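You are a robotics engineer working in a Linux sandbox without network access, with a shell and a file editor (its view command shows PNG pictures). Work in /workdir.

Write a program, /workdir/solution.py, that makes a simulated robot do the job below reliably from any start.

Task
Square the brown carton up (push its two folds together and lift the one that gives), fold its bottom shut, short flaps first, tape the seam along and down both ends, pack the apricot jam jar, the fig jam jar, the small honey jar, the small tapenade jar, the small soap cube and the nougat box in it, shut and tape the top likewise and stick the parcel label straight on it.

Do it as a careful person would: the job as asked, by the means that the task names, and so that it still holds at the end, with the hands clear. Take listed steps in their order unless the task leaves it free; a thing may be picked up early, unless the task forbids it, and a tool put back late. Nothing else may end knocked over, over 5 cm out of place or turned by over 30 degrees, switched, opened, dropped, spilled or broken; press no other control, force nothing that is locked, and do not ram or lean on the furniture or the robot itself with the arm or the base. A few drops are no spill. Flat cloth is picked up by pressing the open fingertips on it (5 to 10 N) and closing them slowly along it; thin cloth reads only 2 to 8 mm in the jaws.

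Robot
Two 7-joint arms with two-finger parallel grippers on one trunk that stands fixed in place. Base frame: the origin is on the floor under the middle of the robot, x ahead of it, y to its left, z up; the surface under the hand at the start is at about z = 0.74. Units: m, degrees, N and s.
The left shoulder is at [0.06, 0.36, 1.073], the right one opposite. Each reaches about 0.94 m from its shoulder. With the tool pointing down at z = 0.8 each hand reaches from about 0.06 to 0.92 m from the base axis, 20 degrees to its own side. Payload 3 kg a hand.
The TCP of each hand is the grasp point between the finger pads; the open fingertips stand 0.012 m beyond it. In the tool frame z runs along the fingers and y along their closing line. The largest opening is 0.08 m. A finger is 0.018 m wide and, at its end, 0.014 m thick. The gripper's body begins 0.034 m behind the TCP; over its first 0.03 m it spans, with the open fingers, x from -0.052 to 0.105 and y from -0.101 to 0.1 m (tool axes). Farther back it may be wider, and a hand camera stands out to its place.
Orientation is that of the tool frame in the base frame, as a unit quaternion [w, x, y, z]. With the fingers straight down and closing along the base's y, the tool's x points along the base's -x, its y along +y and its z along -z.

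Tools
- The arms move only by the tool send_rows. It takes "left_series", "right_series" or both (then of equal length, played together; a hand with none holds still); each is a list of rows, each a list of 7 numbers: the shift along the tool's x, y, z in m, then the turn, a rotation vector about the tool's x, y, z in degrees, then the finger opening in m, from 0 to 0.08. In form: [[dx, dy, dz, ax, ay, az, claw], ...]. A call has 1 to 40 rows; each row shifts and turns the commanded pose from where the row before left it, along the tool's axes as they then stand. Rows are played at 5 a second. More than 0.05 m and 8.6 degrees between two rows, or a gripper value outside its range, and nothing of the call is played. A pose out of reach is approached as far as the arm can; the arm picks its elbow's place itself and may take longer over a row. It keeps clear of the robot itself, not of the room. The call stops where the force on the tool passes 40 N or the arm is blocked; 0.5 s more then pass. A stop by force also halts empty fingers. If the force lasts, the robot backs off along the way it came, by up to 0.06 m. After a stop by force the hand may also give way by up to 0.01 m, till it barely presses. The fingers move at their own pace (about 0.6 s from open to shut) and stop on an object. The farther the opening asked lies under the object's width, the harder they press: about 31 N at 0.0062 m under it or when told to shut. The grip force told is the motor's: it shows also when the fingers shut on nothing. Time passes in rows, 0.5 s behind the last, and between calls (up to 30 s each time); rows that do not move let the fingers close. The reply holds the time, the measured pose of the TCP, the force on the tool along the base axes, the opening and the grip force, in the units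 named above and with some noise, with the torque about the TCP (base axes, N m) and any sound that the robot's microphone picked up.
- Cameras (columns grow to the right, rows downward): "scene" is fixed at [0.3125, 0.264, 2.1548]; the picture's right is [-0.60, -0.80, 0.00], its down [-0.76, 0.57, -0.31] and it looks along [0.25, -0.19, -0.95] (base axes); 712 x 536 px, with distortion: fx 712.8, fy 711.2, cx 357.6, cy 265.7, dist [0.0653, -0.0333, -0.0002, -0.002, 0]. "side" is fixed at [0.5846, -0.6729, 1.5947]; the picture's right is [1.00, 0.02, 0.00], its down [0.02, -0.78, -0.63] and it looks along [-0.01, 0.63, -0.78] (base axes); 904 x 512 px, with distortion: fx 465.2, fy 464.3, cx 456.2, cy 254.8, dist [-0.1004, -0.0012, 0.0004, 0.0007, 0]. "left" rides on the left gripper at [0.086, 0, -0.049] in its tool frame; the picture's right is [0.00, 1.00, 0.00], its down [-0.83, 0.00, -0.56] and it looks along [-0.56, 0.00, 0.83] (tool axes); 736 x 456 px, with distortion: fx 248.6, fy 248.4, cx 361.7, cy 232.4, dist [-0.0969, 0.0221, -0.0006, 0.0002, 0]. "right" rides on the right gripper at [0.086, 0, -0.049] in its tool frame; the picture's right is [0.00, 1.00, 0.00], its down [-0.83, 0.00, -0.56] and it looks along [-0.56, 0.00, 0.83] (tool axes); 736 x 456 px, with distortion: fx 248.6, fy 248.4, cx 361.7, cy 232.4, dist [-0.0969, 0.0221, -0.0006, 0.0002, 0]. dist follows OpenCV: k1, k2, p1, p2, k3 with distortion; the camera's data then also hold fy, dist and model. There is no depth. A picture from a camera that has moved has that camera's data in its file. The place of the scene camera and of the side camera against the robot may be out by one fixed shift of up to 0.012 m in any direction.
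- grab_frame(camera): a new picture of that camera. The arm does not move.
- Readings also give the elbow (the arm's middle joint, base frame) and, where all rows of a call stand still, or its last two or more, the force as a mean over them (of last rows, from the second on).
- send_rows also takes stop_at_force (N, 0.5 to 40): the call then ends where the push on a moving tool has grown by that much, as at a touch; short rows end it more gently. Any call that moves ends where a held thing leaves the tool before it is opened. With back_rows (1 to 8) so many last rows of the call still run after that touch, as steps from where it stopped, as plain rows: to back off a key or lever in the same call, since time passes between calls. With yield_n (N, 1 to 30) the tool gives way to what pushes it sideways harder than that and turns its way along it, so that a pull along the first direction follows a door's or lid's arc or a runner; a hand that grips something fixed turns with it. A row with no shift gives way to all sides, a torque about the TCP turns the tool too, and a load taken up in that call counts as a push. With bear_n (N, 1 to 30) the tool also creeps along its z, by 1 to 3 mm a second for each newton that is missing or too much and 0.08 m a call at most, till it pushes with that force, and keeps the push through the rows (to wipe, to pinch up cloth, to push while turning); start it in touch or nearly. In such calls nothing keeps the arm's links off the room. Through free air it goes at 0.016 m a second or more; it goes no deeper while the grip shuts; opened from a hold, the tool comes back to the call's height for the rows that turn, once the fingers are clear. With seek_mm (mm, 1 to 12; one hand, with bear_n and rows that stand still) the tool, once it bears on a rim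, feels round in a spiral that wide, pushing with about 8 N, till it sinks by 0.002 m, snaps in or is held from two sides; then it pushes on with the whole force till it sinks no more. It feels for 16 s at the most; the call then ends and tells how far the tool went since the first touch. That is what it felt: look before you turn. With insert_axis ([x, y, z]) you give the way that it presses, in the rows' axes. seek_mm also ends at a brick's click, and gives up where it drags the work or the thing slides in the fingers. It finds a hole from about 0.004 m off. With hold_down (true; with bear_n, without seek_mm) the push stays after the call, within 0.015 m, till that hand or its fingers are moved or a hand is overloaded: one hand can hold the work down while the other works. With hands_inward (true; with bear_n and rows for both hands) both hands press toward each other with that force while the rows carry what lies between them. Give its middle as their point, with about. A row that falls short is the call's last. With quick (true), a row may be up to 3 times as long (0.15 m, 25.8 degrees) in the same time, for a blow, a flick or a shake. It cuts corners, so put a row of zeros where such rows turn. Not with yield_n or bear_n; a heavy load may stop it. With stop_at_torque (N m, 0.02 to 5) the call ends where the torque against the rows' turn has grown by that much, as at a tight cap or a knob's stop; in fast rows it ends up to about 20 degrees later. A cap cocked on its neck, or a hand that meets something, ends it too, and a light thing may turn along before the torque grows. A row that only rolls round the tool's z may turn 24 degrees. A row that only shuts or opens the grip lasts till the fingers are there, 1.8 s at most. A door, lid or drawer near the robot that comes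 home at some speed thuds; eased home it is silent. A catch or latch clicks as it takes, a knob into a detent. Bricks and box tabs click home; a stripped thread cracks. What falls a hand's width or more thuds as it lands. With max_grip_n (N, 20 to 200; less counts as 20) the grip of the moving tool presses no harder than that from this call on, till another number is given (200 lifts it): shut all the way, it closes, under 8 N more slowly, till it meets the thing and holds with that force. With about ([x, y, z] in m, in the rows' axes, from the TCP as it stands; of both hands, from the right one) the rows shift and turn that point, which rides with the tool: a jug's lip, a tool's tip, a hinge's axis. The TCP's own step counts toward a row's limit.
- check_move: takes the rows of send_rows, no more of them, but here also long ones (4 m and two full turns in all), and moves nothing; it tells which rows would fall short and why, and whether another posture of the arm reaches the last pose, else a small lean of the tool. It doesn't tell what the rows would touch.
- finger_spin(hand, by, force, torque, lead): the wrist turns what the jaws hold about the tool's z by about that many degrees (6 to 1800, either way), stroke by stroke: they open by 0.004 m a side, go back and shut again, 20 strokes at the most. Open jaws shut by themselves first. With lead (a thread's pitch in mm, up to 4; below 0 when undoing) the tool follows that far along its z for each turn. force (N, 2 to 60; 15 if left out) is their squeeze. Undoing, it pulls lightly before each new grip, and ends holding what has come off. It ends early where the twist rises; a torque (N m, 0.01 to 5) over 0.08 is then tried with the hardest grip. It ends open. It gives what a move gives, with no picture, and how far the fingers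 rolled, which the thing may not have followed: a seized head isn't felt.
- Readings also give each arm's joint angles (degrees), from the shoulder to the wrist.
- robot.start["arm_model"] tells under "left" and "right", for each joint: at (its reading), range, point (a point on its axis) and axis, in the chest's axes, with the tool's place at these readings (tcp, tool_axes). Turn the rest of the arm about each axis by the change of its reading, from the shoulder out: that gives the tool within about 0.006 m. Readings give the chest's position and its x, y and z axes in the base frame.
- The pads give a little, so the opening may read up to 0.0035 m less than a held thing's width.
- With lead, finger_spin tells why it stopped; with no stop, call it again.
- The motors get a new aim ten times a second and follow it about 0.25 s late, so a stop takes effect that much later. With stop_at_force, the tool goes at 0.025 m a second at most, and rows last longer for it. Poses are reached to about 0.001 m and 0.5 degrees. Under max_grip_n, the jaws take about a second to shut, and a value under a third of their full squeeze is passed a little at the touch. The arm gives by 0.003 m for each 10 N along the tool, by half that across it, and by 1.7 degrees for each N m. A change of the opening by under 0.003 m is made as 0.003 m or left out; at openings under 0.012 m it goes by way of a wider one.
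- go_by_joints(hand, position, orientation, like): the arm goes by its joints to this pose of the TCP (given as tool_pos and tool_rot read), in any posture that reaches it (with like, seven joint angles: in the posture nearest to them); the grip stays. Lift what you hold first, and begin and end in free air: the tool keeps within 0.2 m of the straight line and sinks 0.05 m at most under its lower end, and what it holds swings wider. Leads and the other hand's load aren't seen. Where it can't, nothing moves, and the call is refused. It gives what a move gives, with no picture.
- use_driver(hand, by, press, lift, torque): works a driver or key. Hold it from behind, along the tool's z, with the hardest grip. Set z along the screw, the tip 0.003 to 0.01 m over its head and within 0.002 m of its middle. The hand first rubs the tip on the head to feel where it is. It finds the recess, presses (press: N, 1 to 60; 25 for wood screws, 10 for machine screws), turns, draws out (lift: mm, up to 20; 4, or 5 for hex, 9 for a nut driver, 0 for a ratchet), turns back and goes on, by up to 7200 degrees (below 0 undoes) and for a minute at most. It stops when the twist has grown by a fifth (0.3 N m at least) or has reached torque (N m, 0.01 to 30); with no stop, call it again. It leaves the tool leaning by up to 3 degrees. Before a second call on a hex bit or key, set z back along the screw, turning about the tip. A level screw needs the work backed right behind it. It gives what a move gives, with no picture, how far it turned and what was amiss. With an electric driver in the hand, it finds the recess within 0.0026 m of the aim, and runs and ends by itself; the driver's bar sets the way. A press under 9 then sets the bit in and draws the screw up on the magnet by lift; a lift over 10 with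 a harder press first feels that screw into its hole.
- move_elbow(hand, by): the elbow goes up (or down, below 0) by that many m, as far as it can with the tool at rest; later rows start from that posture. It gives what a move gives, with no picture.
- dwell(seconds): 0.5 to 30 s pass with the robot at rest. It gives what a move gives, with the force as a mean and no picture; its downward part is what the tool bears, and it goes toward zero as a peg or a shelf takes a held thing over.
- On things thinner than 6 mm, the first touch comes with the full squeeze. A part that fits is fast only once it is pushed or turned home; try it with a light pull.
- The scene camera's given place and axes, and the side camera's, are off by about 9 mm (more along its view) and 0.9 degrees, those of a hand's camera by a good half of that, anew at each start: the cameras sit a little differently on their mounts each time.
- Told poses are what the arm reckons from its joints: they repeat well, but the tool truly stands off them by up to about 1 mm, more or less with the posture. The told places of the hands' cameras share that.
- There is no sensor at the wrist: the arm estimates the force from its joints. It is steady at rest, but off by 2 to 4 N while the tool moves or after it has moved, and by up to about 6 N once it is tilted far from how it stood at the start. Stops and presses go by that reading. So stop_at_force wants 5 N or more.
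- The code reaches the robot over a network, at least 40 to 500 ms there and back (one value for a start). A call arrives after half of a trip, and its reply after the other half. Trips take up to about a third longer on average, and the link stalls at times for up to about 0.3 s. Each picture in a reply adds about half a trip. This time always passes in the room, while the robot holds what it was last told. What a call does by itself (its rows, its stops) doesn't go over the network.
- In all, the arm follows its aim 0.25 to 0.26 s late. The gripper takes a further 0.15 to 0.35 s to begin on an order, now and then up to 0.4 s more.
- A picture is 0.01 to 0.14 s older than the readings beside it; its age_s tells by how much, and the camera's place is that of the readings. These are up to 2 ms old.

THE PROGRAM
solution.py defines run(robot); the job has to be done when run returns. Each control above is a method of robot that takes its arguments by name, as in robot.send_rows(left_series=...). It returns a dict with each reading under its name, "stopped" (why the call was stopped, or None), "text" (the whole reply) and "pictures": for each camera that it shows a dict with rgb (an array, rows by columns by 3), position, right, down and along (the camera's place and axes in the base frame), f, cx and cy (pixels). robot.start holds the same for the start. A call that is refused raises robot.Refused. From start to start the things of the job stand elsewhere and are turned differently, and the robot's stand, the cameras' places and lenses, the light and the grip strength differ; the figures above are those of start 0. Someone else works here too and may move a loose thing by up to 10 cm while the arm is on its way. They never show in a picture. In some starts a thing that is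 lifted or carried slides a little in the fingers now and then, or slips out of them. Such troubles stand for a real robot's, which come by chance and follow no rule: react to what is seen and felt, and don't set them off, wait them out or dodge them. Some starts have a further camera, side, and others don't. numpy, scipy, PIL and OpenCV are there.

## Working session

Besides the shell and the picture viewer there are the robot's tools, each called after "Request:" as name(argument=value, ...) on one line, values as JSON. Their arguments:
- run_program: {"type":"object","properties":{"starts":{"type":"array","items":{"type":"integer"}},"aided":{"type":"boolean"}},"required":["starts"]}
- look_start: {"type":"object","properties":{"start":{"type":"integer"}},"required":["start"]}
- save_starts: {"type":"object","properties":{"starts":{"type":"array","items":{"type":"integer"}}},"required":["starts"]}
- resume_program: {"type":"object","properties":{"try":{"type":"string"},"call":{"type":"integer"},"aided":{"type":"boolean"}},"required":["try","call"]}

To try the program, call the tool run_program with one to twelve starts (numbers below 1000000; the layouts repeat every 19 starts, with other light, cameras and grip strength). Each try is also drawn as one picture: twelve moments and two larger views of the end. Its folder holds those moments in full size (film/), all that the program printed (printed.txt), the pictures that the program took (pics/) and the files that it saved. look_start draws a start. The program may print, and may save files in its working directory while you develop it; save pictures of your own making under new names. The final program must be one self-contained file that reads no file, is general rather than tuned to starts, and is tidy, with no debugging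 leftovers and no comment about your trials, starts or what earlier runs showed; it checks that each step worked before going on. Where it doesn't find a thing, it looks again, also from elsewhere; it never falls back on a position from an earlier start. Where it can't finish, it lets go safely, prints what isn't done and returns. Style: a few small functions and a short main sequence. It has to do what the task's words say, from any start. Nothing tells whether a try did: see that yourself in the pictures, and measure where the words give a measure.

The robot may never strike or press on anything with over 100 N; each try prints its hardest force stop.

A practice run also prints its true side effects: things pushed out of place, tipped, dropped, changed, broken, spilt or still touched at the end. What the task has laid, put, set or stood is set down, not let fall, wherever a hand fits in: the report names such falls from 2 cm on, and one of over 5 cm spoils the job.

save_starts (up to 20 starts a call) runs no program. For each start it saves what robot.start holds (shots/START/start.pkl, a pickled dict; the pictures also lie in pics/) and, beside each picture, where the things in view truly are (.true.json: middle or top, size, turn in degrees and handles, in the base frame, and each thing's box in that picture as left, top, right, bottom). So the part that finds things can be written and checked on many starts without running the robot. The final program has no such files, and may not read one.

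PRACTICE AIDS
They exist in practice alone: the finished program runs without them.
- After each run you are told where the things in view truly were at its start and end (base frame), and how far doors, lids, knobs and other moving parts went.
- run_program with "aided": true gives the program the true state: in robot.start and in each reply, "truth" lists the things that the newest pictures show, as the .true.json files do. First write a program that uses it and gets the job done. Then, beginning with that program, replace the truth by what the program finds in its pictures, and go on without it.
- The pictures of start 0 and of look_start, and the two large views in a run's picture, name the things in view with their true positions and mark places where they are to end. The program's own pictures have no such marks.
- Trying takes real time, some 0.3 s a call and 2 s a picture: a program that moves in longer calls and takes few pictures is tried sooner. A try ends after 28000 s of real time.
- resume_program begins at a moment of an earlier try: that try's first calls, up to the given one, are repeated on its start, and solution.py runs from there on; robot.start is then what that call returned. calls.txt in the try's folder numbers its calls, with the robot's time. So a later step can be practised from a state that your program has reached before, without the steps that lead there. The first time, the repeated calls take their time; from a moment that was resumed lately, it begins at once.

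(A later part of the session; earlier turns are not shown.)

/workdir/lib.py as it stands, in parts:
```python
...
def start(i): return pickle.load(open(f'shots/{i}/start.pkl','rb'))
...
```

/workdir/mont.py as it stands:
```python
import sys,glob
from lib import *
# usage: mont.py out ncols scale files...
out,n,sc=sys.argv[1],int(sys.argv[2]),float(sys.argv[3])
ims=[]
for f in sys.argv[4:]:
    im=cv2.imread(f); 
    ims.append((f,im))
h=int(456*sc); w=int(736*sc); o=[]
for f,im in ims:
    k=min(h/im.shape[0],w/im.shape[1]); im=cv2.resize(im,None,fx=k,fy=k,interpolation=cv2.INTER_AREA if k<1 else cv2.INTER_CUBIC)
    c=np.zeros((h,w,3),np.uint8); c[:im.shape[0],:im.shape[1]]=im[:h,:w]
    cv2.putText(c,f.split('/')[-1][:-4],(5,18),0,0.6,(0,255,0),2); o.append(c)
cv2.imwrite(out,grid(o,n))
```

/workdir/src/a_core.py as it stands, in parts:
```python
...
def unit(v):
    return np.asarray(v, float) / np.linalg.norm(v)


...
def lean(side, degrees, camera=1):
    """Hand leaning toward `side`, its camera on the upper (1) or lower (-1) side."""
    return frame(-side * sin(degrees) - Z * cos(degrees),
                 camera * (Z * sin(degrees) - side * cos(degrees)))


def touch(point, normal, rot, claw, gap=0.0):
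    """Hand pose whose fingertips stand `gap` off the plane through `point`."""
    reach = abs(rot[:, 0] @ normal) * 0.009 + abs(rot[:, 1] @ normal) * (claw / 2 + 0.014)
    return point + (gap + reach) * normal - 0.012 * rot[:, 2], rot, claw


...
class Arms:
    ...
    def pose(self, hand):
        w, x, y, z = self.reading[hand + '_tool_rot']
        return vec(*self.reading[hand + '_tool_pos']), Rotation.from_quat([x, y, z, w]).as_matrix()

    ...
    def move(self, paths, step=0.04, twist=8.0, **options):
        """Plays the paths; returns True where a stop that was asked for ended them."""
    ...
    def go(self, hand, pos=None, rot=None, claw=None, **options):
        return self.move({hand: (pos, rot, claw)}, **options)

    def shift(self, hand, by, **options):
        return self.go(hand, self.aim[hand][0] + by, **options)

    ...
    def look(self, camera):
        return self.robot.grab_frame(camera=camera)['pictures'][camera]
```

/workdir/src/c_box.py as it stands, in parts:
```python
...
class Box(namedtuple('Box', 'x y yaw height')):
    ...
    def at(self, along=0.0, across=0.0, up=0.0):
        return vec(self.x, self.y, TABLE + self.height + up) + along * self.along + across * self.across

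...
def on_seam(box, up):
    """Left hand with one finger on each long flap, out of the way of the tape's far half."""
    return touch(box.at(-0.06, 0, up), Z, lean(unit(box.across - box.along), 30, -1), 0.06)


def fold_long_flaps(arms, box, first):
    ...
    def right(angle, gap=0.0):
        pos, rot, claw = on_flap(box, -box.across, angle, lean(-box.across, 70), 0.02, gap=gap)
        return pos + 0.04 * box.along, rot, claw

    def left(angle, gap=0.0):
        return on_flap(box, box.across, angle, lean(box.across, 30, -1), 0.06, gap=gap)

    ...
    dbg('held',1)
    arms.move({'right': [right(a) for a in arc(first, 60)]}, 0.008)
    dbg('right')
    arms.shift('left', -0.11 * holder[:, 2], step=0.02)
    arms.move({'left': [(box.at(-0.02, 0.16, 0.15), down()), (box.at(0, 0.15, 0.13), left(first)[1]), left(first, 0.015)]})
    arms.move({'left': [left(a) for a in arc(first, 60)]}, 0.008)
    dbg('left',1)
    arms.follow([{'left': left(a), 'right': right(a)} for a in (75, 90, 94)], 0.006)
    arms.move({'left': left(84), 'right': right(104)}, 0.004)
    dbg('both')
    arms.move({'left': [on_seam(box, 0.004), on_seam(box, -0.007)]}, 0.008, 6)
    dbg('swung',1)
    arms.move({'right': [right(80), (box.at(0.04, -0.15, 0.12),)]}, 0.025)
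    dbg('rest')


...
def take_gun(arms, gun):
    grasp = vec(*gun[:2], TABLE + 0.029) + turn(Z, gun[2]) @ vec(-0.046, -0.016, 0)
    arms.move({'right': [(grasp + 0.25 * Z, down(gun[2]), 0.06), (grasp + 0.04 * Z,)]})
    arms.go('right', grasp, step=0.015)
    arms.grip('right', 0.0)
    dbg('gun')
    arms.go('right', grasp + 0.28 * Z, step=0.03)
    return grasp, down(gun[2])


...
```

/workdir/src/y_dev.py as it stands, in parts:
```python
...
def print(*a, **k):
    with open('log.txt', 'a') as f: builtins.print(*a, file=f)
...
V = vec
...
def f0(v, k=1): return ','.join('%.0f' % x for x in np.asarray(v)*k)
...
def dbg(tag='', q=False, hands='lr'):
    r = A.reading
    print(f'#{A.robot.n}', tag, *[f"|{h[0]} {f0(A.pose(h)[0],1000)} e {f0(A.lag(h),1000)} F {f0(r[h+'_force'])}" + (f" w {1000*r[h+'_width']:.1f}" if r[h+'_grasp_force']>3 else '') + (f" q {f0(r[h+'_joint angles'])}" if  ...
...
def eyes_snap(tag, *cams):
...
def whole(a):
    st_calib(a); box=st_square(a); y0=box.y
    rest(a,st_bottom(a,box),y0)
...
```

View /workdir/v/m.png

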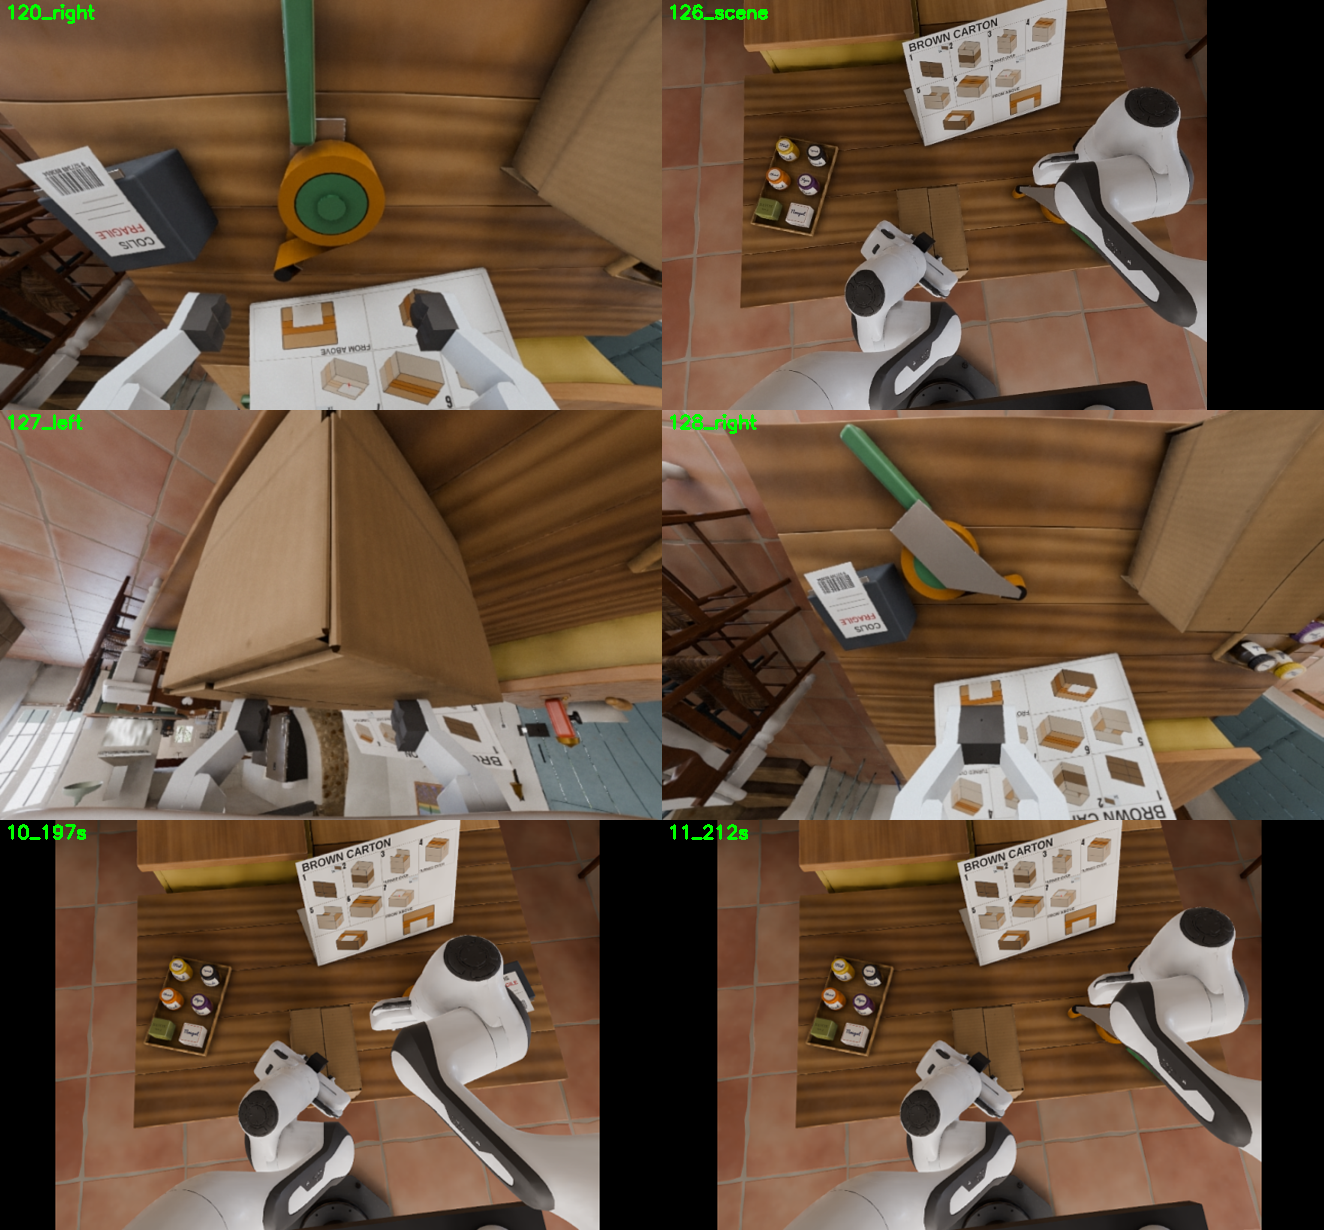

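```bash
cd /workdir && cat > e.py <<'EOF'
CALL0=97
def experiment(a):
    a.claw['right']=0.0
    print(a.reading['text'])
    for k in range(12):
        a.shift('right',(0.005 if k<4 else 0.02)*Z,step=0.01); r=a.reading
        print(k,f0(a.pose('right')[0],1000),r['right_width'],r['right_grasp_force'],r['right_force'],r['right_torque'])
        if k in (1,3,5,7,11): a.look('side') if 'side' in a.robot.start['pictures'] else a.look('right')
EOF
./B; python -c "
from lib import *
print([(i,'side' in start(i)['pictures']) for i in range(19)])"
```

```text
[(0, True), (1, True), (2, True), (3, True), (4, True), (5, True), (6, True), (7, True), (8, True), (9, True), (10, True), (11, True), (12, True), (13, True), (14, True), (15, True), (16, True), (17, True), (18, True)]
```

Request:
resume_program(try="050_start11", call=97, aided=true)

```text
start 11: the program ran to its end; ended at 222 s after 17 calls; force stops 0; side effects: pc carton back bottom is still touched; pc carton front bottom is still touched; pc gun is still touched; picture: runs/051_start11/film.png
truly, at the start (base frame, m): brown carton middle [0.611, 0.073, 0.741], turned -16.0 degrees; apricot jam jar middle [0.775, 0.374, 0.774], turned -108.0 degrees; brown carton inside top [0.599, 0.033, 0.813], turned -16.0 degrees; fig jam jar middle [0.75, 0.296, 0.774], turned -108.0 degrees; small honey jar middle [0.856, 0.348, 0.774], turned -108.0 degrees; small tapenade jar middle [0.831, 0.27, 0.774], turned -108.0 degrees; small soap cube middle [0.694, 0.4, 0.767], turned -108.0 degrees; nougat box middle [0.669, 0.321, 0.765], turned -108.0 degrees; parcel label middle [0.674, -0.517, 0.815], turned -78.0 degrees; green tape gun middle [0.648, -0.298, 0.769], turned 0.0 degrees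; brown carton front bottom flap middle [0.588, -0.006, 0.741], turned to 0.0 degrees (shut 90.0, open 0.0); brown carton left bottom flap middle [0.56, 0.005, 0.747], turned to 0.0 degrees (shut 90.0, open 0.0); brown carton back bottom flap middle [0.723, -0.045, 0.75], turned to 0.0 degrees (shut 90.0, open 0.0); brown carton left top flap middle [0.604, 0.158, 0.747], turned to 0.0 degrees (shut 90.0, open 0.0); brown carton right bottom flap middle [0.753, -0.05, 0.744], turned to -0.0 degrees (shut 90.0, open 0.0); brown carton front top flap middle [0.634, 0.153, 0.741], turned to 0.0 degrees (shut 90.0, open 0.0)
truly, at the end (base frame, m): brown carton middle [0.566, 0.057, 0.857], turned -180.0 degrees; apricot jam jar middle [0.775, 0.374, 0.774], turned -108.0 degrees; brown carton inside top [0.566, -0.015, 0.898], turned -180.0 degrees; fig jam jar middle [0.75, 0.296, 0.774], turned -108.0 degrees; small honey jar middle [0.856, 0.348, 0.774], turned -108.0 degrees; small tapenade jar middle [0.831, 0.27, 0.774], turned -108.0 degrees; small soap cube middle [0.694, 0.4, 0.767], turned -108.0 degrees; nougat box middle [0.669, 0.321, 0.765], turned -108.0 degrees; parcel label middle [0.674, -0.517, 0.815], turned -78.0 degrees; brown carton right bottom flap middle [0.498, -0.016, 0.9], turned to 90.0 degrees (shut 90.0, open 0.0); brown carton front bottom flap middle [0.566, 0.021, 0.904], turned to 90.3 degrees (shut 90.0, open 0.0); green tape gun middle [0.649, -0.296, 0.949], turned 0.0 degrees; brown carton back bottom flap middle [0.562, -0.051, 0.903], turned to 90.2 degrees (shut 90.0, open 0.0); brown carton right wall middle [0.462, -0.015, 0.856], turned to 88.6 degrees (shut 90.0, open 0.0); brown carton left bottom flap middle [0.63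, -0.014, 0.9], turned to 90.0 degrees (shut 90.0, open 0.0); brown carton back wall middle [0.562, -0.086, 0.856], turned to 91.4 degrees (shut 90.0, open 0.0)
truly, parts that move: brown carton front bottom flap turns from 90 (shut) to 0 (open) degrees: 0 at the start, -26.7 to 90.3 on the way, 90.3 at the end; brown carton left bottom flap turns from 90 (shut) to 0 (open) degrees: 0 at the start, 0 to 90.3 on the way, 90 at the end; brown carton back bottom flap turns from 90 (shut) to 0 (open) degrees: 0 at the start, -27 to 90.4 on the way, 90.2 at the end; brown carton left top flap turns from 90 (shut) to 0 (open) degrees: 0 at the start, 0 to 0 on the way, 0 at the end; brown carton right bottom flap turns from 90 (shut) to 0 (open) degrees: -0 at the start, -0 to 90.6 on the way, 90 at the end; brown carton front top flap turns from 90 (shut) to 0 (open) degrees: 0 at the start, 0 to 0 on the way, 0 at the end; brown carton back wall turns from 90 (shut) to 0 (open) degrees: 93.2 at the start, 91.3 to 93.2 on the way, 91.4 at the end; brown carton right wall turns from 90 (shut) to 0 (open) degrees: 86.8 at the start, 86.8 to 88.7 on the way, 88.6 at the end
```

```bash
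cd /workdir && ./L 170; python mont.py v/m.png 3 0.7 $(ls runs/051_start11/pics/*.png | tail -9)
```

```text
runs/051_start11 11:15:44
clock: 207.5
left_tool_pos: [.5132, .0092, .9202]
left_tool_rot: [.242, .37, .892, -.096]
left_force: [-.5, 1.1, 13.1]
left_mean force: [-.72, 1.09, 13.12]
left_torque: [.17, .06, -.08]
left_width: .0601
left_grasp_force: .1
left_joint angles: [31.5, 13.1, 11.3, 139.0, 34.3, -2.4, -37.9]
left_elbow: [.1801, .2681, 1.3619]
right_tool_pos: [.5994, -.3133, .769]
right_tool_rot: [-.002, .001, 1.0, .0]
right_force: [-4.1, -1.1, 4.4]
right_mean force: [-1.21, -1.01, 1.25]
right_torque: [.23, .07, .01]
right_width: .022
right_grasp_force: 30.5
right_joint angles: [-10.4, 32.2, 13.4, 126.3, -18.1, 23.4, 17.8]
right_elbow: [.2959, -.384, 1.298]
right joints allow a turn about the tool's z of: [150.0, -260.0]
chest position: [-.0002, .0001, 1.073]
chest axes: [[1.0, .0, .0003], [.0, 1.0, .0], [-.0003, .0, 1.0]]
0 600,-314,772 .022 29.9 [-2.1, -.5, -5.3] [-.03, .19, -.09]
1 600,-314,779 .022 29.8 [-2.3, -.5, -5.1] [.02, .18, -.09]
2 599,-314,783 .022 30.3 [-1.0, -1.2, -4.5] [.1, .3, -.1]
3 600,-313,788 .022 30.2 [-1.1, -.7, -4.0] [.06, .26, -.03]
4 600,-314,808 .022 30.0 [-1.4, -.3, -5.2] [-.02, .19, -.02]
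5 600,-314,828 .022 29.8 [-.4, -.8, -4.2] [.0, .42, -.08]
6 600,-314,849 .022 29.8 [-.3, -.4, -4.3] [-.05, .41, -.03]
7 600,-314,869 .022 30.3 [-.8, -.1, -4.2] [-.05, .36, -.1]
8 600,-314,889 .022 29.3 [-1.3, -1.0, -4.6] [.1, .21, -.04]
9 600,-314,908 .022 29.9 [-.3, -1.2, -4.8] [.14, .24, -.1]
10 600,-314,928 .022 29.2 [-1.3, .2, -4.9] [-.09, .26, -.05]
11 600,-313,948 .022 30.4 [-1.7, -1.1, -3.9] [.1, .3, -.06]
```

View /workdir/v/m.png

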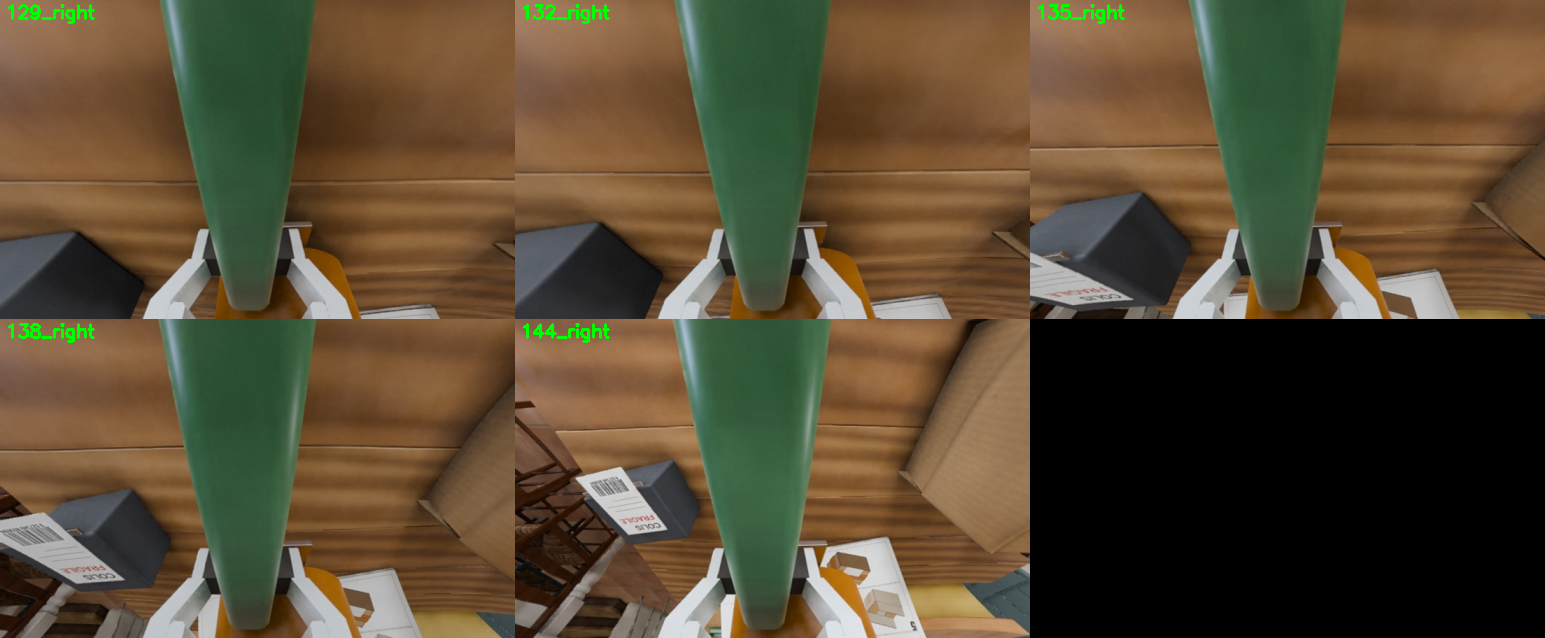

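```bash
cd /workdir && cat > e.py <<'EOF'
CALL0=97
def experiment(a):
    a.claw['right']=0.0
    def st(k):
        r=a.reading; T=eyes_snap('x','side','right'); t=T.get('green tape gun')
        print(k,f0(a.pose('right')[0],1000),r['right_width'],r['right_grasp_force'],r['right_force'],r['right_torque'],t and (t['centre'],t['yaw'],t['tilt']))
    for k,(d,s) in enumerate(((0.03,0.03),(0.06,0.03),(0.09,0.03),(-0.09,0.03),(0.19,0.03),(-0.19,0.045),(0.19,0.048))):
        a.shift('right',d*Z,step=s+1e-4); st(k)
EOF
./B
```

```text
(no output)
```

Request:
resume_program(try="050_start11", call=97, aided=true)

```text
start 11: the program ran to its end; ended at 222 s after 21 calls; force stops 0; side effects: pc carton back bottom is still touched; pc carton front bottom is still touched; pc gun is still touched; picture: runs/052_start11/film.png
truly, at the start (base frame, m): brown carton middle [0.611, 0.073, 0.741], turned -16.0 degrees; apricot jam jar middle [0.775, 0.374, 0.774], turned -108.0 degrees; brown carton inside top [0.599, 0.033, 0.813], turned -16.0 degrees; fig jam jar middle [0.75, 0.296, 0.774], turned -108.0 degrees; small honey jar middle [0.856, 0.348, 0.774], turned -108.0 degrees; small tapenade jar middle [0.831, 0.27, 0.774], turned -108.0 degrees; small soap cube middle [0.694, 0.4, 0.767], turned -108.0 degrees; nougat box middle [0.669, 0.321, 0.765], turned -108.0 degrees; parcel label middle [0.674, -0.517, 0.815], turned -78.0 degrees; green tape gun middle [0.648, -0.298, 0.769], turned 0.0 degrees; brown carton front bottom flap middle [0.588, -0.006, 0.741], turned to 0.0 degrees (shut 90.0, open 0.0); brown carton left bottom flap middle [0.56, 0.005, 0.747], turned to 0.0 degrees (shut 90.0, open 0.0); brown carton back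 bottom flap middle [0.723, -0.045, 0.75], turned to 0.0 degrees (shut 90.0, open 0.0); brown carton left top flap middle [0.604, 0.158, 0.747], turned to 0.0 degrees (shut 90.0, open 0.0); brown carton right bottom flap middle [0.753, -0.05, 0.744], turned to -0.0 degrees (shut 90.0, open 0.0); brown carton front top flap middle [0.634, 0.153, 0.741], turned to 0.0 degrees (shut 90.0, open 0.0)
truly, at the end (base frame, m): brown carton middle [0.566, 0.057, 0.857], turned -180.0 degrees; apricot jam jar middle [0.775, 0.374, 0.774], turned -108.0 degrees; brown carton inside top [0.566, -0.015, 0.898], turned -180.0 degrees; fig jam jar middle [0.75, 0.296, 0.774], turned -108.0 degrees; small honey jar middle [0.856, 0.348, 0.774], turned -108.0 degrees; small tapenade jar middle [0.831, 0.27, 0.774], turned -108.0 degrees; small soap cube middle [0.694, 0.4, 0.767], turned -108.0 degrees; nougat box middle [0.669, 0.321, 0.765], turned -108.0 degrees; parcel label middle [0.674, -0.517, 0.815], turned -78.0 degrees; brown carton right bottom flap middle [0.498, -0.016, 0.9], turned to 90.0 degrees (shut 90.0, open 0.0); brown carton front bottom flap middle [0.566, 0.021, 0.904], turned to 90.3 degrees (shut 90.0, open 0.0); green tape gun middle [0.648, -0.297, 1.045], turned 0.0 degrees; brown carton back bottom flap middle [0.562, -0.051, 0.903], turned to 90.2 degrees (shut 90.0, open 0.0); brown carton right wall middle [0.462, -0.014, 0.856], turned to 88.6 degrees (shut 90.0, open 0.0); brown carton left bottom flap middle [0.63, -0.014, 0.9], turned to 90.0 degrees (shut 90.0, open 0.0); brown carton back wall middle [0.562, -0.086, 0.856], turned to 91.4 degrees (shut 90.0, open 0.0)
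truly, parts that move: brown carton front bottom flap turns from 90 (shut) to 0 (open) degrees: 0 at the start, 0 to 90.3 on the way, 90.3 at the end; brown carton left bottom flap turns from 90 (shut) to 0 (open) degrees: 0 at the start, 0 to 90 on the way, 90 at the end; brown carton back bottom flap turns from 90 (shut) to 0 (open) degrees: 0 at the start, 0 to 90.2 on the way, 90.2 at the end; brown carton left top flap turns from 90 (shut) to 0 (open) degrees: 0 at the start, 0 to 0 on the way, 0 at the end; brown carton right bottom flap turns from 90 (shut) to 0 (open) degrees: -0 at the start, -0 to 90 on the way, 90 at the end; brown carton front top flap turns from 90 (shut) to 0 (open) degrees: 0 at the start, 0 to 0 on the way, 0 at the end; brown carton right wall turns from 90 (shut) to 0 (open) degrees: 88.6 at the start, 88.6 to 88.6 on the way, 88.6 at the end; brown carton back wall turns from 90 (shut) to 0 (open) degrees: 91.4 at the start, 91.4 to 91.4 on the way, 91.4 at the end
```

```bash
cd /workdir && ./L 170
```

```text
runs/052_start11 11:18:19
0 599,-314,798 .022 30.1 [-.4, -.6, -4.4] [-.01, .37, -.08] ([.649, -.296, .799], .0, 0)
1 600,-314,858 .022 29.4 [-.6, -.6, -5.3] [-.03, .23, .0] ([.648, -.296, .858], .0, 0)
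2 599,-314,948 .022 29.8 [-1.5, -.9, -2.5] [.04, .12, -.03] ([.648, -.296, .948], .0, 0)
3 600,-314,858 .022 29.9 [-.6, -.7, -3.1] [.04, .37, -.06] ([.648, -.297, .858], .0, 0)
4 599,-314,1048 .022 30.2 [-.8, -.3, -4.0] [.03, .32, -.12] ([.648, -.297, 1.048], .0, 0)
5 600,-314,859 .022 30.2 [-1.8, -1.5, -3.2] [.14, .06, -.09] ([.648, -.296, .858], .0, 1)
6 599,-314,1047 .022 30.3 [-1.3, -1.1, -3.8] [.09, .32, -.06] ([.648, -.297, 1.045], .0, 5)
```

```bash
cd /workdir && cat > e.py <<'EOF'
CALL0=97
def experiment(a):
    a.claw['right']=0.0
    a.go('right',V(0.602,-0.314,0.769+0.28),step=0.03); dbg('up')
EOF
./B
```

```text
(no output)
```

Request:
resume_program(try="050_start11", call=97, aided=true)

```text
start 11: the program ran to its end; ended at 210 s after 1 calls; force stops 0; side effects: pc carton back bottom is still touched; pc carton front bottom is still touched; pc gun is still touched; picture: runs/053_start11/film.png
truly, at the start (base frame, m): brown carton middle [0.611, 0.073, 0.741], turned -16.0 degrees; apricot jam jar middle [0.775, 0.374, 0.774], turned -108.0 degrees; brown carton inside top [0.599, 0.033, 0.813], turned -16.0 degrees; fig jam jar middle [0.75, 0.296, 0.774], turned -108.0 degrees; small honey jar middle [0.856, 0.348, 0.774], turned -108.0 degrees; small tapenade jar middle [0.831, 0.27, 0.774], turned -108.0 degrees; small soap cube middle [0.694, 0.4, 0.767], turned -108.0 degrees; nougat box middle [0.669, 0.321, 0.765], turned -108.0 degrees; parcel label middle [0.674, -0.517, 0.815], turned -78.0 degrees; green tape gun middle [0.648, -0.298, 0.769], turned 0.0 degrees; brown carton front bottom flap middle [0.588, -0.006, 0.741], turned to 0.0 degrees (shut 90.0, open 0.0); brown carton left bottom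 flap middle [0.56, 0.005, 0.747], turned to 0.0 degrees (shut 90.0, open 0.0); brown carton back bottom flap middle [0.723, -0.045, 0.75], turned to 0.0 degrees (shut 90.0, open 0.0); brown carton left top flap middle [0.604, 0.158, 0.747], turned to 0.0 degrees (shut 90.0, open 0.0); brown carton right bottom flap middle [0.753, -0.05, 0.744], turned to -0.0 degrees (shut 90.0, open 0.0); brown carton front top flap middle [0.634, 0.153, 0.741], turned to 0.0 degrees (shut 90.0, open 0.0)
truly, at the end (base frame, m): brown carton middle [0.565, 0.057, 0.857], turned 180.0 degrees; apricot jam jar middle [0.775, 0.374, 0.774], turned -108.0 degrees; brown carton inside top [0.565, -0.015, 0.898], turned 180.0 degrees; fig jam jar middle [0.75, 0.296, 0.774], turned -108.0 degrees; small honey jar middle [0.856, 0.348, 0.774], turned -108.0 degrees; small tapenade jar middle [0.831, 0.27, 0.774], turned -108.0 degrees; small soap cube middle [0.694, 0.4, 0.767], turned -108.0 degrees; nougat box middle [0.669, 0.321, 0.765], turned -108.0 degrees; parcel label middle [0.674, -0.517, 0.815], turned -78.0 degrees; brown carton right bottom flap middle [0.498, -0.016, 0.9], turned to 90.0 degrees (shut 90.0, open 0.0); brown carton front bottom flap middle [0.565, 0.021, 0.904], turned to 90.3 degrees (shut 90.0, open 0.0); green tape gun middle [0.65, -0.298, 1.048], turned 0.0 degrees; brown carton back bottom flap middle [0.562, -0.051, 0.903], turned to 90.2 degrees (shut 90.0, open 0.0); brown carton right wall middle [0.462, -0.014, 0.856], turned to 88.6 degrees (shut 90.0, open 0.0); brown carton left bottom flap middle [0.63, -0.014, 0.9], turned to 90.0 degrees (shut 90.0, open 0.0); brown carton back wall middle [0.562, -0.086, 0.855], turned to 91.4 degrees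 (shut 90.0, open 0.0)
truly, parts that move: brown carton front bottom flap turns from 90 (shut) to 0 (open) degrees: 0 at the start, 0 to 90.3 on the way, 90.3 at the end; brown carton left bottom flap turns from 90 (shut) to 0 (open) degrees: 0 at the start, 0 to 90 on the way, 90 at the end; brown carton back bottom flap turns from 90 (shut) to 0 (open) degrees: 0 at the start, 0 to 90.2 on the way, 90.2 at the end; brown carton left top flap turns from 90 (shut) to 0 (open) degrees: 0 at the start, 0 to 0 on the way, 0 at the end; brown carton right bottom flap turns from 90 (shut) to 0 (open) degrees: -0 at the start, -0 to 90 on the way, 90 at the end; brown carton front top flap turns from 90 (shut) to 0 (open) degrees: 0 at the start, 0 to 0 on the way, 0 at the end; brown carton right wall turns from 90 (shut) to 0 (open) degrees: 88.6 at the start, 88.6 to 88.6 on the way, 88.6 at the end; brown carton back wall turns from 90 (shut) to 0 (open) degrees: 91.4 at the start, 91.4 to 91.4 on the way, 91.4 at the end
```

```bash
cd /workdir && ./L 170; cat runs/050_start11/printed.txt | head
```

```text
runs/053_start11 11:19:55
#98 up |l 513,9,920 e 0,0,0 F -1,1,14 |r 602,-315,1049 e -0,-1,-0 F -1,-1,-5 w 22.0 | th 89 BB:90 FB:90 LB:90 RB:90 in 565,-15,898 y180 t91
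```

```bash
cd /workdir && python - <<'EOF'
s=open('src/c_box.py').read()
s=s.replace("lean(unit(box.across - box.along), 30, -1), 0.06)","lean(unit(box.across - box.along), 21, -1), 0.06)")
s=s.replace("""    arms.move({'left': left(84), 'right': right(104)}, 0.004)""","""    arms.move({'left': touch(box.at(0, 0.033, 0.004), Z, lean(box.across, 21, -1), 0.06), 'right': right(102)}, 0.004, 4)""")
s=s.replace("""    arms.go('right', grasp + 0.28 * Z, step=0.03)
""","""    arms.go('right', grasp + 0.03 * Z, step=0.01)
    dbg('gun up', 0, 'r')
    arms.go('right', grasp + 0.28 * Z, step=0.02)
""")
open('src/c_box.py','w').write(s)
EOF
cat > e.py <<'EOF'
CALL0=0
def experiment(a): whole(a)
EOF
./B
```

```text
(no output)
```

Request:
run_program(starts=[11,6,15], aided=true)

```text
start 11: the program ran to its end; ended at 298 s after 136 calls; force stops 0; side effects: pc carton is still touched; pc carton back is still touched; picture: runs/054_start11/film.png
truly, at the start (base frame, m): brown carton middle [0.611, 0.073, 0.741], turned -16.0 degrees; apricot jam jar middle [0.775, 0.374, 0.774], turned -108.0 degrees; brown carton inside top [0.599, 0.033, 0.813], turned -16.0 degrees; fig jam jar middle [0.75, 0.296, 0.774], turned -108.0 degrees; small honey jar middle [0.856, 0.348, 0.774], turned -108.0 degrees; small tapenade jar middle [0.831, 0.27, 0.774], turned -108.0 degrees; small soap cube middle [0.694, 0.4, 0.767], turned -108.0 degrees; nougat box middle [0.669, 0.321, 0.765], turned -108.0 degrees; parcel label middle [0.674, -0.517, 0.815], turned -78.0 degrees; green tape gun middle [0.648, -0.298, 0.769], turned 0.0 degrees; brown carton front bottom flap middle [0.588, -0.006, 0.741], turned to 0.0 degrees (shut 90.0, open 0.0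); brown carton left bottom flap middle [0.56, 0.005, 0.747], turned to 0.0 degrees (shut 90.0, open 0.0); brown carton back bottom flap middle [0.723, -0.045, 0.75], turned to 0.0 degrees (shut 90.0, open 0.0); brown carton left top flap middle [0.604, 0.158, 0.747], turned to 0.0 degrees (shut 90.0, open 0.0); brown carton right bottom flap middle [0.753, -0.05, 0.744], turned to -0.0 degrees (shut 90.0, open 0.0); brown carton front top flap middle [0.634, 0.153, 0.741], turned to 0.0 degrees (shut 90.0, open 0.0)
truly, at the end (base frame, m): brown carton middle [0.566, 0.071, 0.89], turned 176.0 degrees; apricot jam jar middle [0.775, 0.374, 0.774], turned -108.0 degrees; brown carton inside top [0.605, -0.001, 0.903], turned 176.0 degrees; fig jam jar middle [0.75, 0.296, 0.774], turned -108.0 degrees; small honey jar middle [0.856, 0.348, 0.774], turned -108.0 degrees; small tapenade jar middle [0.831, 0.27, 0.774], turned -108.0 degrees; small soap cube middle [0.694, 0.4, 0.767], turned -108.0 degrees; nougat box middle [0.669, 0.321, 0.765], turned -108.0 degrees; parcel label middle [0.674, -0.517, 0.815], turned -78.0 degrees; brown carton right bottom flap middle [0.589, 0.0, 0.967], turned to 90.0 degrees (shut 90.0, open 0.0); brown carton back wall middle [0.563, -0.072, 0.894], turned to 90.7 degrees (shut 90.0, open 0.0); brown carton right wall middle [0.537, 0.001, 0.99], turned to 89.3 degrees (shut 90.0, open 0.0); brown carton back bottom flap middle [0.609, -0.037, 0.906], turned to 90.2 degrees (shut 90.0, open 0.0); brown carton front bottom flap middle [0.611, 0.035, 0.903], turned to 90.3 degrees (shut 90.0, open 0.0); brown carton right top flap middle [0.461, 0.002, 0.968], turned to 0.0 degrees (shut 90.0, open 0.0); brown carton back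 top flap middle [0.484, -0.067, 0.871], turned to 7.0 degrees (shut 90.0, open 0.0)
truly, parts that move: brown carton front bottom flap turns from 90 (shut) to 0 (open) degrees: 0 at the start, -57.7 to 90.3 on the way, 90.3 at the end; brown carton left bottom flap turns from 90 (shut) to 0 (open) degrees: 0 at the start, 0 to 102.9 on the way, 90 at the end; brown carton back bottom flap turns from 90 (shut) to 0 (open) degrees: 0 at the start, -57.9 to 90.3 on the way, 90.2 at the end; brown carton left top flap turns from 90 (shut) to 0 (open) degrees: 0 at the start, 0 to 0 on the way, 0 at the end; brown carton right bottom flap turns from 90 (shut) to 0 (open) degrees: -0 at the start, -0 to 102.6 on the way, 90 at the end; brown carton front top flap turns from 90 (shut) to 0 (open) degrees: 0 at the start, -5.6 to 1.6 on the way, 1.6 at the end; brown carton left wall turns from 90 (shut) to 0 (open) degrees: 2 at the start, 2 to 133.9 on the way, 89.3 at the end; brown carton back top flap turns from 90 (shut) to 0 (open) degrees: 0 at the start, -0.1 to 7.5 on the way, 7 at the end

start 6: the program ran to its end; ended at 265 s after 115 calls; force stops 0; side effects: pc carton front bottom is still touched; pc gun is still touched; picture: runs/054_start6/film.png
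truly, at the start (base frame, m): brown carton middle [0.562, -0.103, 0.741], turned -71.0 degrees; apricot jam jar middle [0.667, 0.182, 0.774], turned 12.0 degrees; brown carton inside top [0.523, -0.117, 0.813], turned -71.0 degrees; fig jam jar middle [0.747, 0.199, 0.774], turned 12.0 degrees; small honey jar middle [0.649, 0.265, 0.774], turned 12.0 degrees; small tapenade jar middle [0.729, 0.282, 0.774], turned 12.0 degrees; small soap cube middle [0.685, 0.099, 0.767], turned 12.0 degrees; nougat box middle [0.765, 0.116, 0.765], turned 12.0 degrees; parcel label middle [0.653, -0.568, 0.815], turned -73.0 degrees; goods tray middle [0.707, 0.191, 0.748], turned 12.0 degrees; brown carton back bottom flap middle [0.53, -0.262, 0.75], turned to 0.0 degrees (shut 90.0, open 0.0); brown carton front bottom flap middle [0.484, -0.13, 0.741], turned to 0.0 degrees (shut 90.0, open 0.0); brown carton left bottom flap middle [0.477, -0.101, 0.747], turned to 0.0 degrees (shut 90.0, open 0.0); brown carton left top flap middle [0.627, -0.048, 0.747], turned to 0.0 degrees (shut 90.0, open 0.0); brown carton back wall middle [0.608, -0.235, 0.75], turned to 178.0 degrees (shut 90.0, open 0.0); brown carton left wall middle [0.552, -0.075, 0.747], turned to 2.0 degrees (shut 90.0, open 0.0)
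truly, at the end (base frame, m): brown carton middle [0.559, -0.012, 0.858], turned -180.0 degrees; apricot jam jar middle [0.667, 0.182, 0.774], turned 12.0 degrees; brown carton inside top [0.559, -0.083, 0.9], turned -180.0 degrees; fig jam jar middle [0.747, 0.199, 0.774], turned 12.0 degrees; small honey jar middle [0.649, 0.265, 0.774], turned 12.0 degrees; small tapenade jar middle [0.729, 0.282, 0.774], turned 12.0 degrees; small soap cube middle [0.685, 0.099, 0.767], turned 12.0 degrees; nougat box middle [0.765, 0.116, 0.765], turned 12.0 degrees; parcel label middle [0.653, -0.568, 0.815], turned -73.0 degrees; brown carton front bottom flap middle [0.559, -0.047, 0.905], turned to 90.3 degrees (shut 90.0, open 0.0); brown carton right bottom flap middle [0.494, -0.083, 0.902], turned to 90.0 degrees (shut 90.0, open 0.0); green tape gun middle [0.349, -0.091, 1.031], turned 0.0 degrees; brown carton back bottom flap middle [0.56, -0.12, 0.905], turned to 90.3 degrees (shut 90.0, open 0.0); brown carton left bottom flap middle [0.626, -0.084, 0.902], turned to 90.0 degrees (shut 90.0, open 0.0); brown carton right wall middle [0.458, -0.083, 0.858], turned to 90.6 degrees (shut 90.0, open 0.0); brown carton back wall middle [0.561, -0.155, 0.858], turned to 89.4 degrees (shut 90.0, open 0.0)
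truly, parts that move: brown carton back bottom flap turns from 90 (shut) to 0 (open) degrees: 0 at the start, -56.8 to 90.3 on the way, 90.3 at the end; brown carton front bottom flap turns from 90 (shut) to 0 (open) degrees: 0 at the start, -56.4 to 90.3 on the way, 90.3 at the end; brown carton left bottom flap turns from 90 (shut) to 0 (open) degrees: 0 at the start, 0 to 102.6 on the way, 90 at the end; brown carton left top flap turns from 90 (shut) to 0 (open) degrees: 0 at the start, 0 to 0 on the way, 0 at the end; brown carton back wall turns from 90 (shut) to 0 (open) degrees: 178 at the start, 45.9 to 178 on the way, 89.4 at the end; brown carton left wall turns from 90 (shut) to 0 (open) degrees: 2 at the start, 2 to 134.1 on the way, 90.6 at the end; brown carton back top flap turns from 90 (shut) to 0 (open) degrees: 0 at the start, 0 to 1 on the way, 0.9 at the end; brown carton front top flap turns from 90 (shut) to 0 (open) degrees: 0 at the start, 0 to 0.6 on the way, 0.6 at the end

start 15: the program ran to its end; ended at 250 s after 121 calls; force stops 0; side effects: pc carton front bottom is still touched; pc gun is still touched; picture: runs/054_start15/film.png
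truly, at the start (base frame, m): brown carton middle [0.653, 0.185, 0.741], turned -103.0 degrees; apricot jam jar middle [0.59, 0.487, 0.774], turned -86.0 degrees; brown carton inside top [0.612, 0.194, 0.813], turned -103.0 degrees; fig jam jar middle [0.596, 0.406, 0.774], turned -86.0 degrees; small honey jar middle [0.675, 0.493, 0.774], turned -86.0 degrees; small tapenade jar middle [0.681, 0.411, 0.774], turned -86.0 degrees; small soap cube middle [0.506, 0.482, 0.767], turned -86.0 degrees; nougat box middle [0.511, 0.4, 0.765], turned -86.0 degrees; parcel label middle [0.6, -0.363, 0.815], turned -86.0 degrees; brown carton back wall middle [0.621, 0.048, 0.75], turned to 178.0 degrees (shut 90.0, open 0.0); brown carton back bottom flap middle [0.541, 0.067, 0.75], turned to 0.0 degrees (shut 90.0, open 0.0); brown carton back top flap middle [0.702, 0.029, 0.75], turned to 0.0 degrees (shut 90.0, open 0.0); brown carton right bottom flap middle [0.537, 0.037, 0.744], turned to -0.0 degrees (shut 90.0, open 0.0); goods tray middle [0.593, 0.446, 0.748], turned -86.0 degrees; green tape gun middle [0.605, -0.169, 0.769], turned 11.0 degrees; brown carton front bottom flap middle [0.572, 0.203, 0.741], turned to 0.0 degrees (shut 90.0, open 0.0)
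truly, at the end (base frame, m): brown carton middle [0.56, 0.075, 0.858], turned 180.0 degrees; apricot jam jar middle [0.59, 0.487, 0.774], turned -86.0 degrees; brown carton inside top [0.56, 0.004, 0.9], turned 180.0 degrees; fig jam jar middle [0.596, 0.406, 0.774], turned -86.0 degrees; small honey jar middle [0.675, 0.493, 0.774], turned -86.0 degrees; small tapenade jar middle [0.681, 0.411, 0.774], turned -86.0 degrees; small soap cube middle [0.506, 0.482, 0.767], turned -86.0 degrees; nougat box middle [0.511, 0.4, 0.765], turned -86.0 degrees; parcel label middle [0.6, -0.363, 0.815], turned -86.0 degrees; brown carton front bottom flap middle [0.56, 0.04, 0.905], turned to 90.3 degrees (shut 90.0, open 0.0); brown carton right bottom flap middle [0.493, 0.003, 0.901], turned to 90.0 degrees (shut 90.0, open 0.0); green tape gun middle [0.361, -0.006, 1.009], turned 0.0 degrees; brown carton back bottom flap middle [0.559, -0.033, 0.905], turned to 90.2 degrees (shut 90.0, open 0.0); brown carton left bottom flap middle [0.625, 0.004, 0.901], turned to 90.0 degrees (shut 90.0, open 0.0); brown carton right wall middle [0.458, 0.004, 0.857], turned to 89.7 degrees (shut 90.0, open 0.0); brown carton back wall middle [0.559, -0.068, 0.857], turned to 90.3 degrees (shut 90.0, open 0.0)
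truly, parts that move: brown carton back wall turns from 90 (shut) to 0 (open) degrees: 178 at the start, 46.2 to 178 on the way, 90.3 at the end; brown carton back bottom flap turns from 90 (shut) to 0 (open) degrees: 0 at the start, -57.1 to 90.3 on the way, 90.2 at the end; brown carton back top flap turns from 90 (shut) to 0 (open) degrees: 0 at the start, 0 to 0.4 on the way, 0.4 at the end; brown carton right bottom flap turns from 90 (shut) to 0 (open) degrees: -0 at the start, -0 to 102.7 on the way, 90 at the end; brown carton front bottom flap turns from 90 (shut) to 0 (open) degrees: 0 at the start, -56.3 to 90.3 on the way, 90.3 at the end; brown carton left bottom flap turns from 90 (shut) to 0 (open) degrees: 0 at the start, 0 to 102.7 on the way, 90 at the end; brown carton left wall turns from 90 (shut) to 0 (open) degrees: 2 at the start, 2 to 133.8 on the way, 90 at the end; brown carton left top flap turns from 90 (shut) to 0 (open) degrees: 0 at the start, 0 to 0 on the way, 0 at the end
```

```bash
cd /workdir && for r in runs/054*; do ./L 200 $r | tail -5; tail -1 $r/calls.txt; done
```

```text
#130 ('b_taped', '562,-1', 1, 'off', '-13,-4') | th 89 BB:90 FB:90 LB:90 RB:90 in 562,-1,900 y-179 t90
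#132 squeezed |l 478,79,890 e 0,4,-0 F -1,12,5 q -73,-25,110,140,-113,13,67 |r 481,-85,888 e 1,-4,-2 F -2,-12,1 q -62,-55,102,154,-25,-23,-1 | th 89 BB:90 BT:7 FB:90 RB:90 in 562,-2,900 y-179 t90
 NOTE 133 ['right hand out of reach, approached as far as the arm can: row 21 (row 21: the arm would meet the other arm; short by .006 m and 4.0 degrees)']
FAILED a pose was out of reach
#133 abort |l 573,83,978 e 0,0,0 F -1,12,-1 q -136,-27,158,95,18,85,-74 |r 571,-81,980 e 0,0,0 F 1,-11,-1 q -26,41,64,98,-24,82,-44 | th 89 BB:90 BT:7 FB:90 RB:90 in 605,-1,903 y176 t89
136 298.1 s grab_frame
#116 ('roll', '-106,-5', '-36,-1,-32') | th 90 BB:90 FB:90 LB:90 RB:90 in 560,3,900 y180 t90
#117 ('roll', '-103,-5', '-35,1,-32') | th 90 BB:90 FB:90 LB:90 RB:90 in 560,4,900 y180 t90
#118 ('roll', '-100,-5', '-34,9,-43') | th 90 BB:90 FB:90 LB:90 RB:90 in 560,4,900 y180 t90
FAILED the tape gun finds no card to press on
#118 abort |l 540,54,921 e 1,1,7 F -1,-2,16 q -16,19,44,130,63,32,-120 |r 312,-6,1023 e -1,2,-2 F -5,-3,-6 w 23.7 q 8,-16,28,166,124,80,-31 | th 90 BB:90 FB:90 LB:90 RB:90 in 560,4,900 y180 t90
121 250.3 s grab_frame
#109 flank |l 540,-33,921 e 1,1,8 F 0,-1,20 |r 642,-93,1102 e -1,2,3 F -1,-1,7 w 21.8 | th 91 BB:90 FB:90 LB:90 RB:90 in 559,-93,899 y-180 t91
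#111 ('roll', '-92,6', '15,25,29') | th 91 BB:90 FB:90 LB:90 RB:90 in 559,-86,900 y-180 t90
 NOTE 112 ['right hand out of reach, approached as far as the arm can: row 10 (row 10: joint 4 at its end (1 is at the shoulder); short by .003 m and .0 degrees)']
FAILED a pose was out of reach
#112 abort |l 541,-32,921 e 2,1,8 F -0,-0,20 q -18,32,56,125,47,18,-104 |r 299,-91,1040 e 0,0,0 F -2,-1,-0 w 21.8 q 76,-52,-60,174,90,39,-33 | th 91 BB:90 FB:90 LB:90 RB:90 in 559,-83,900 y-180 t90
115 264.5 s grab_frame
```

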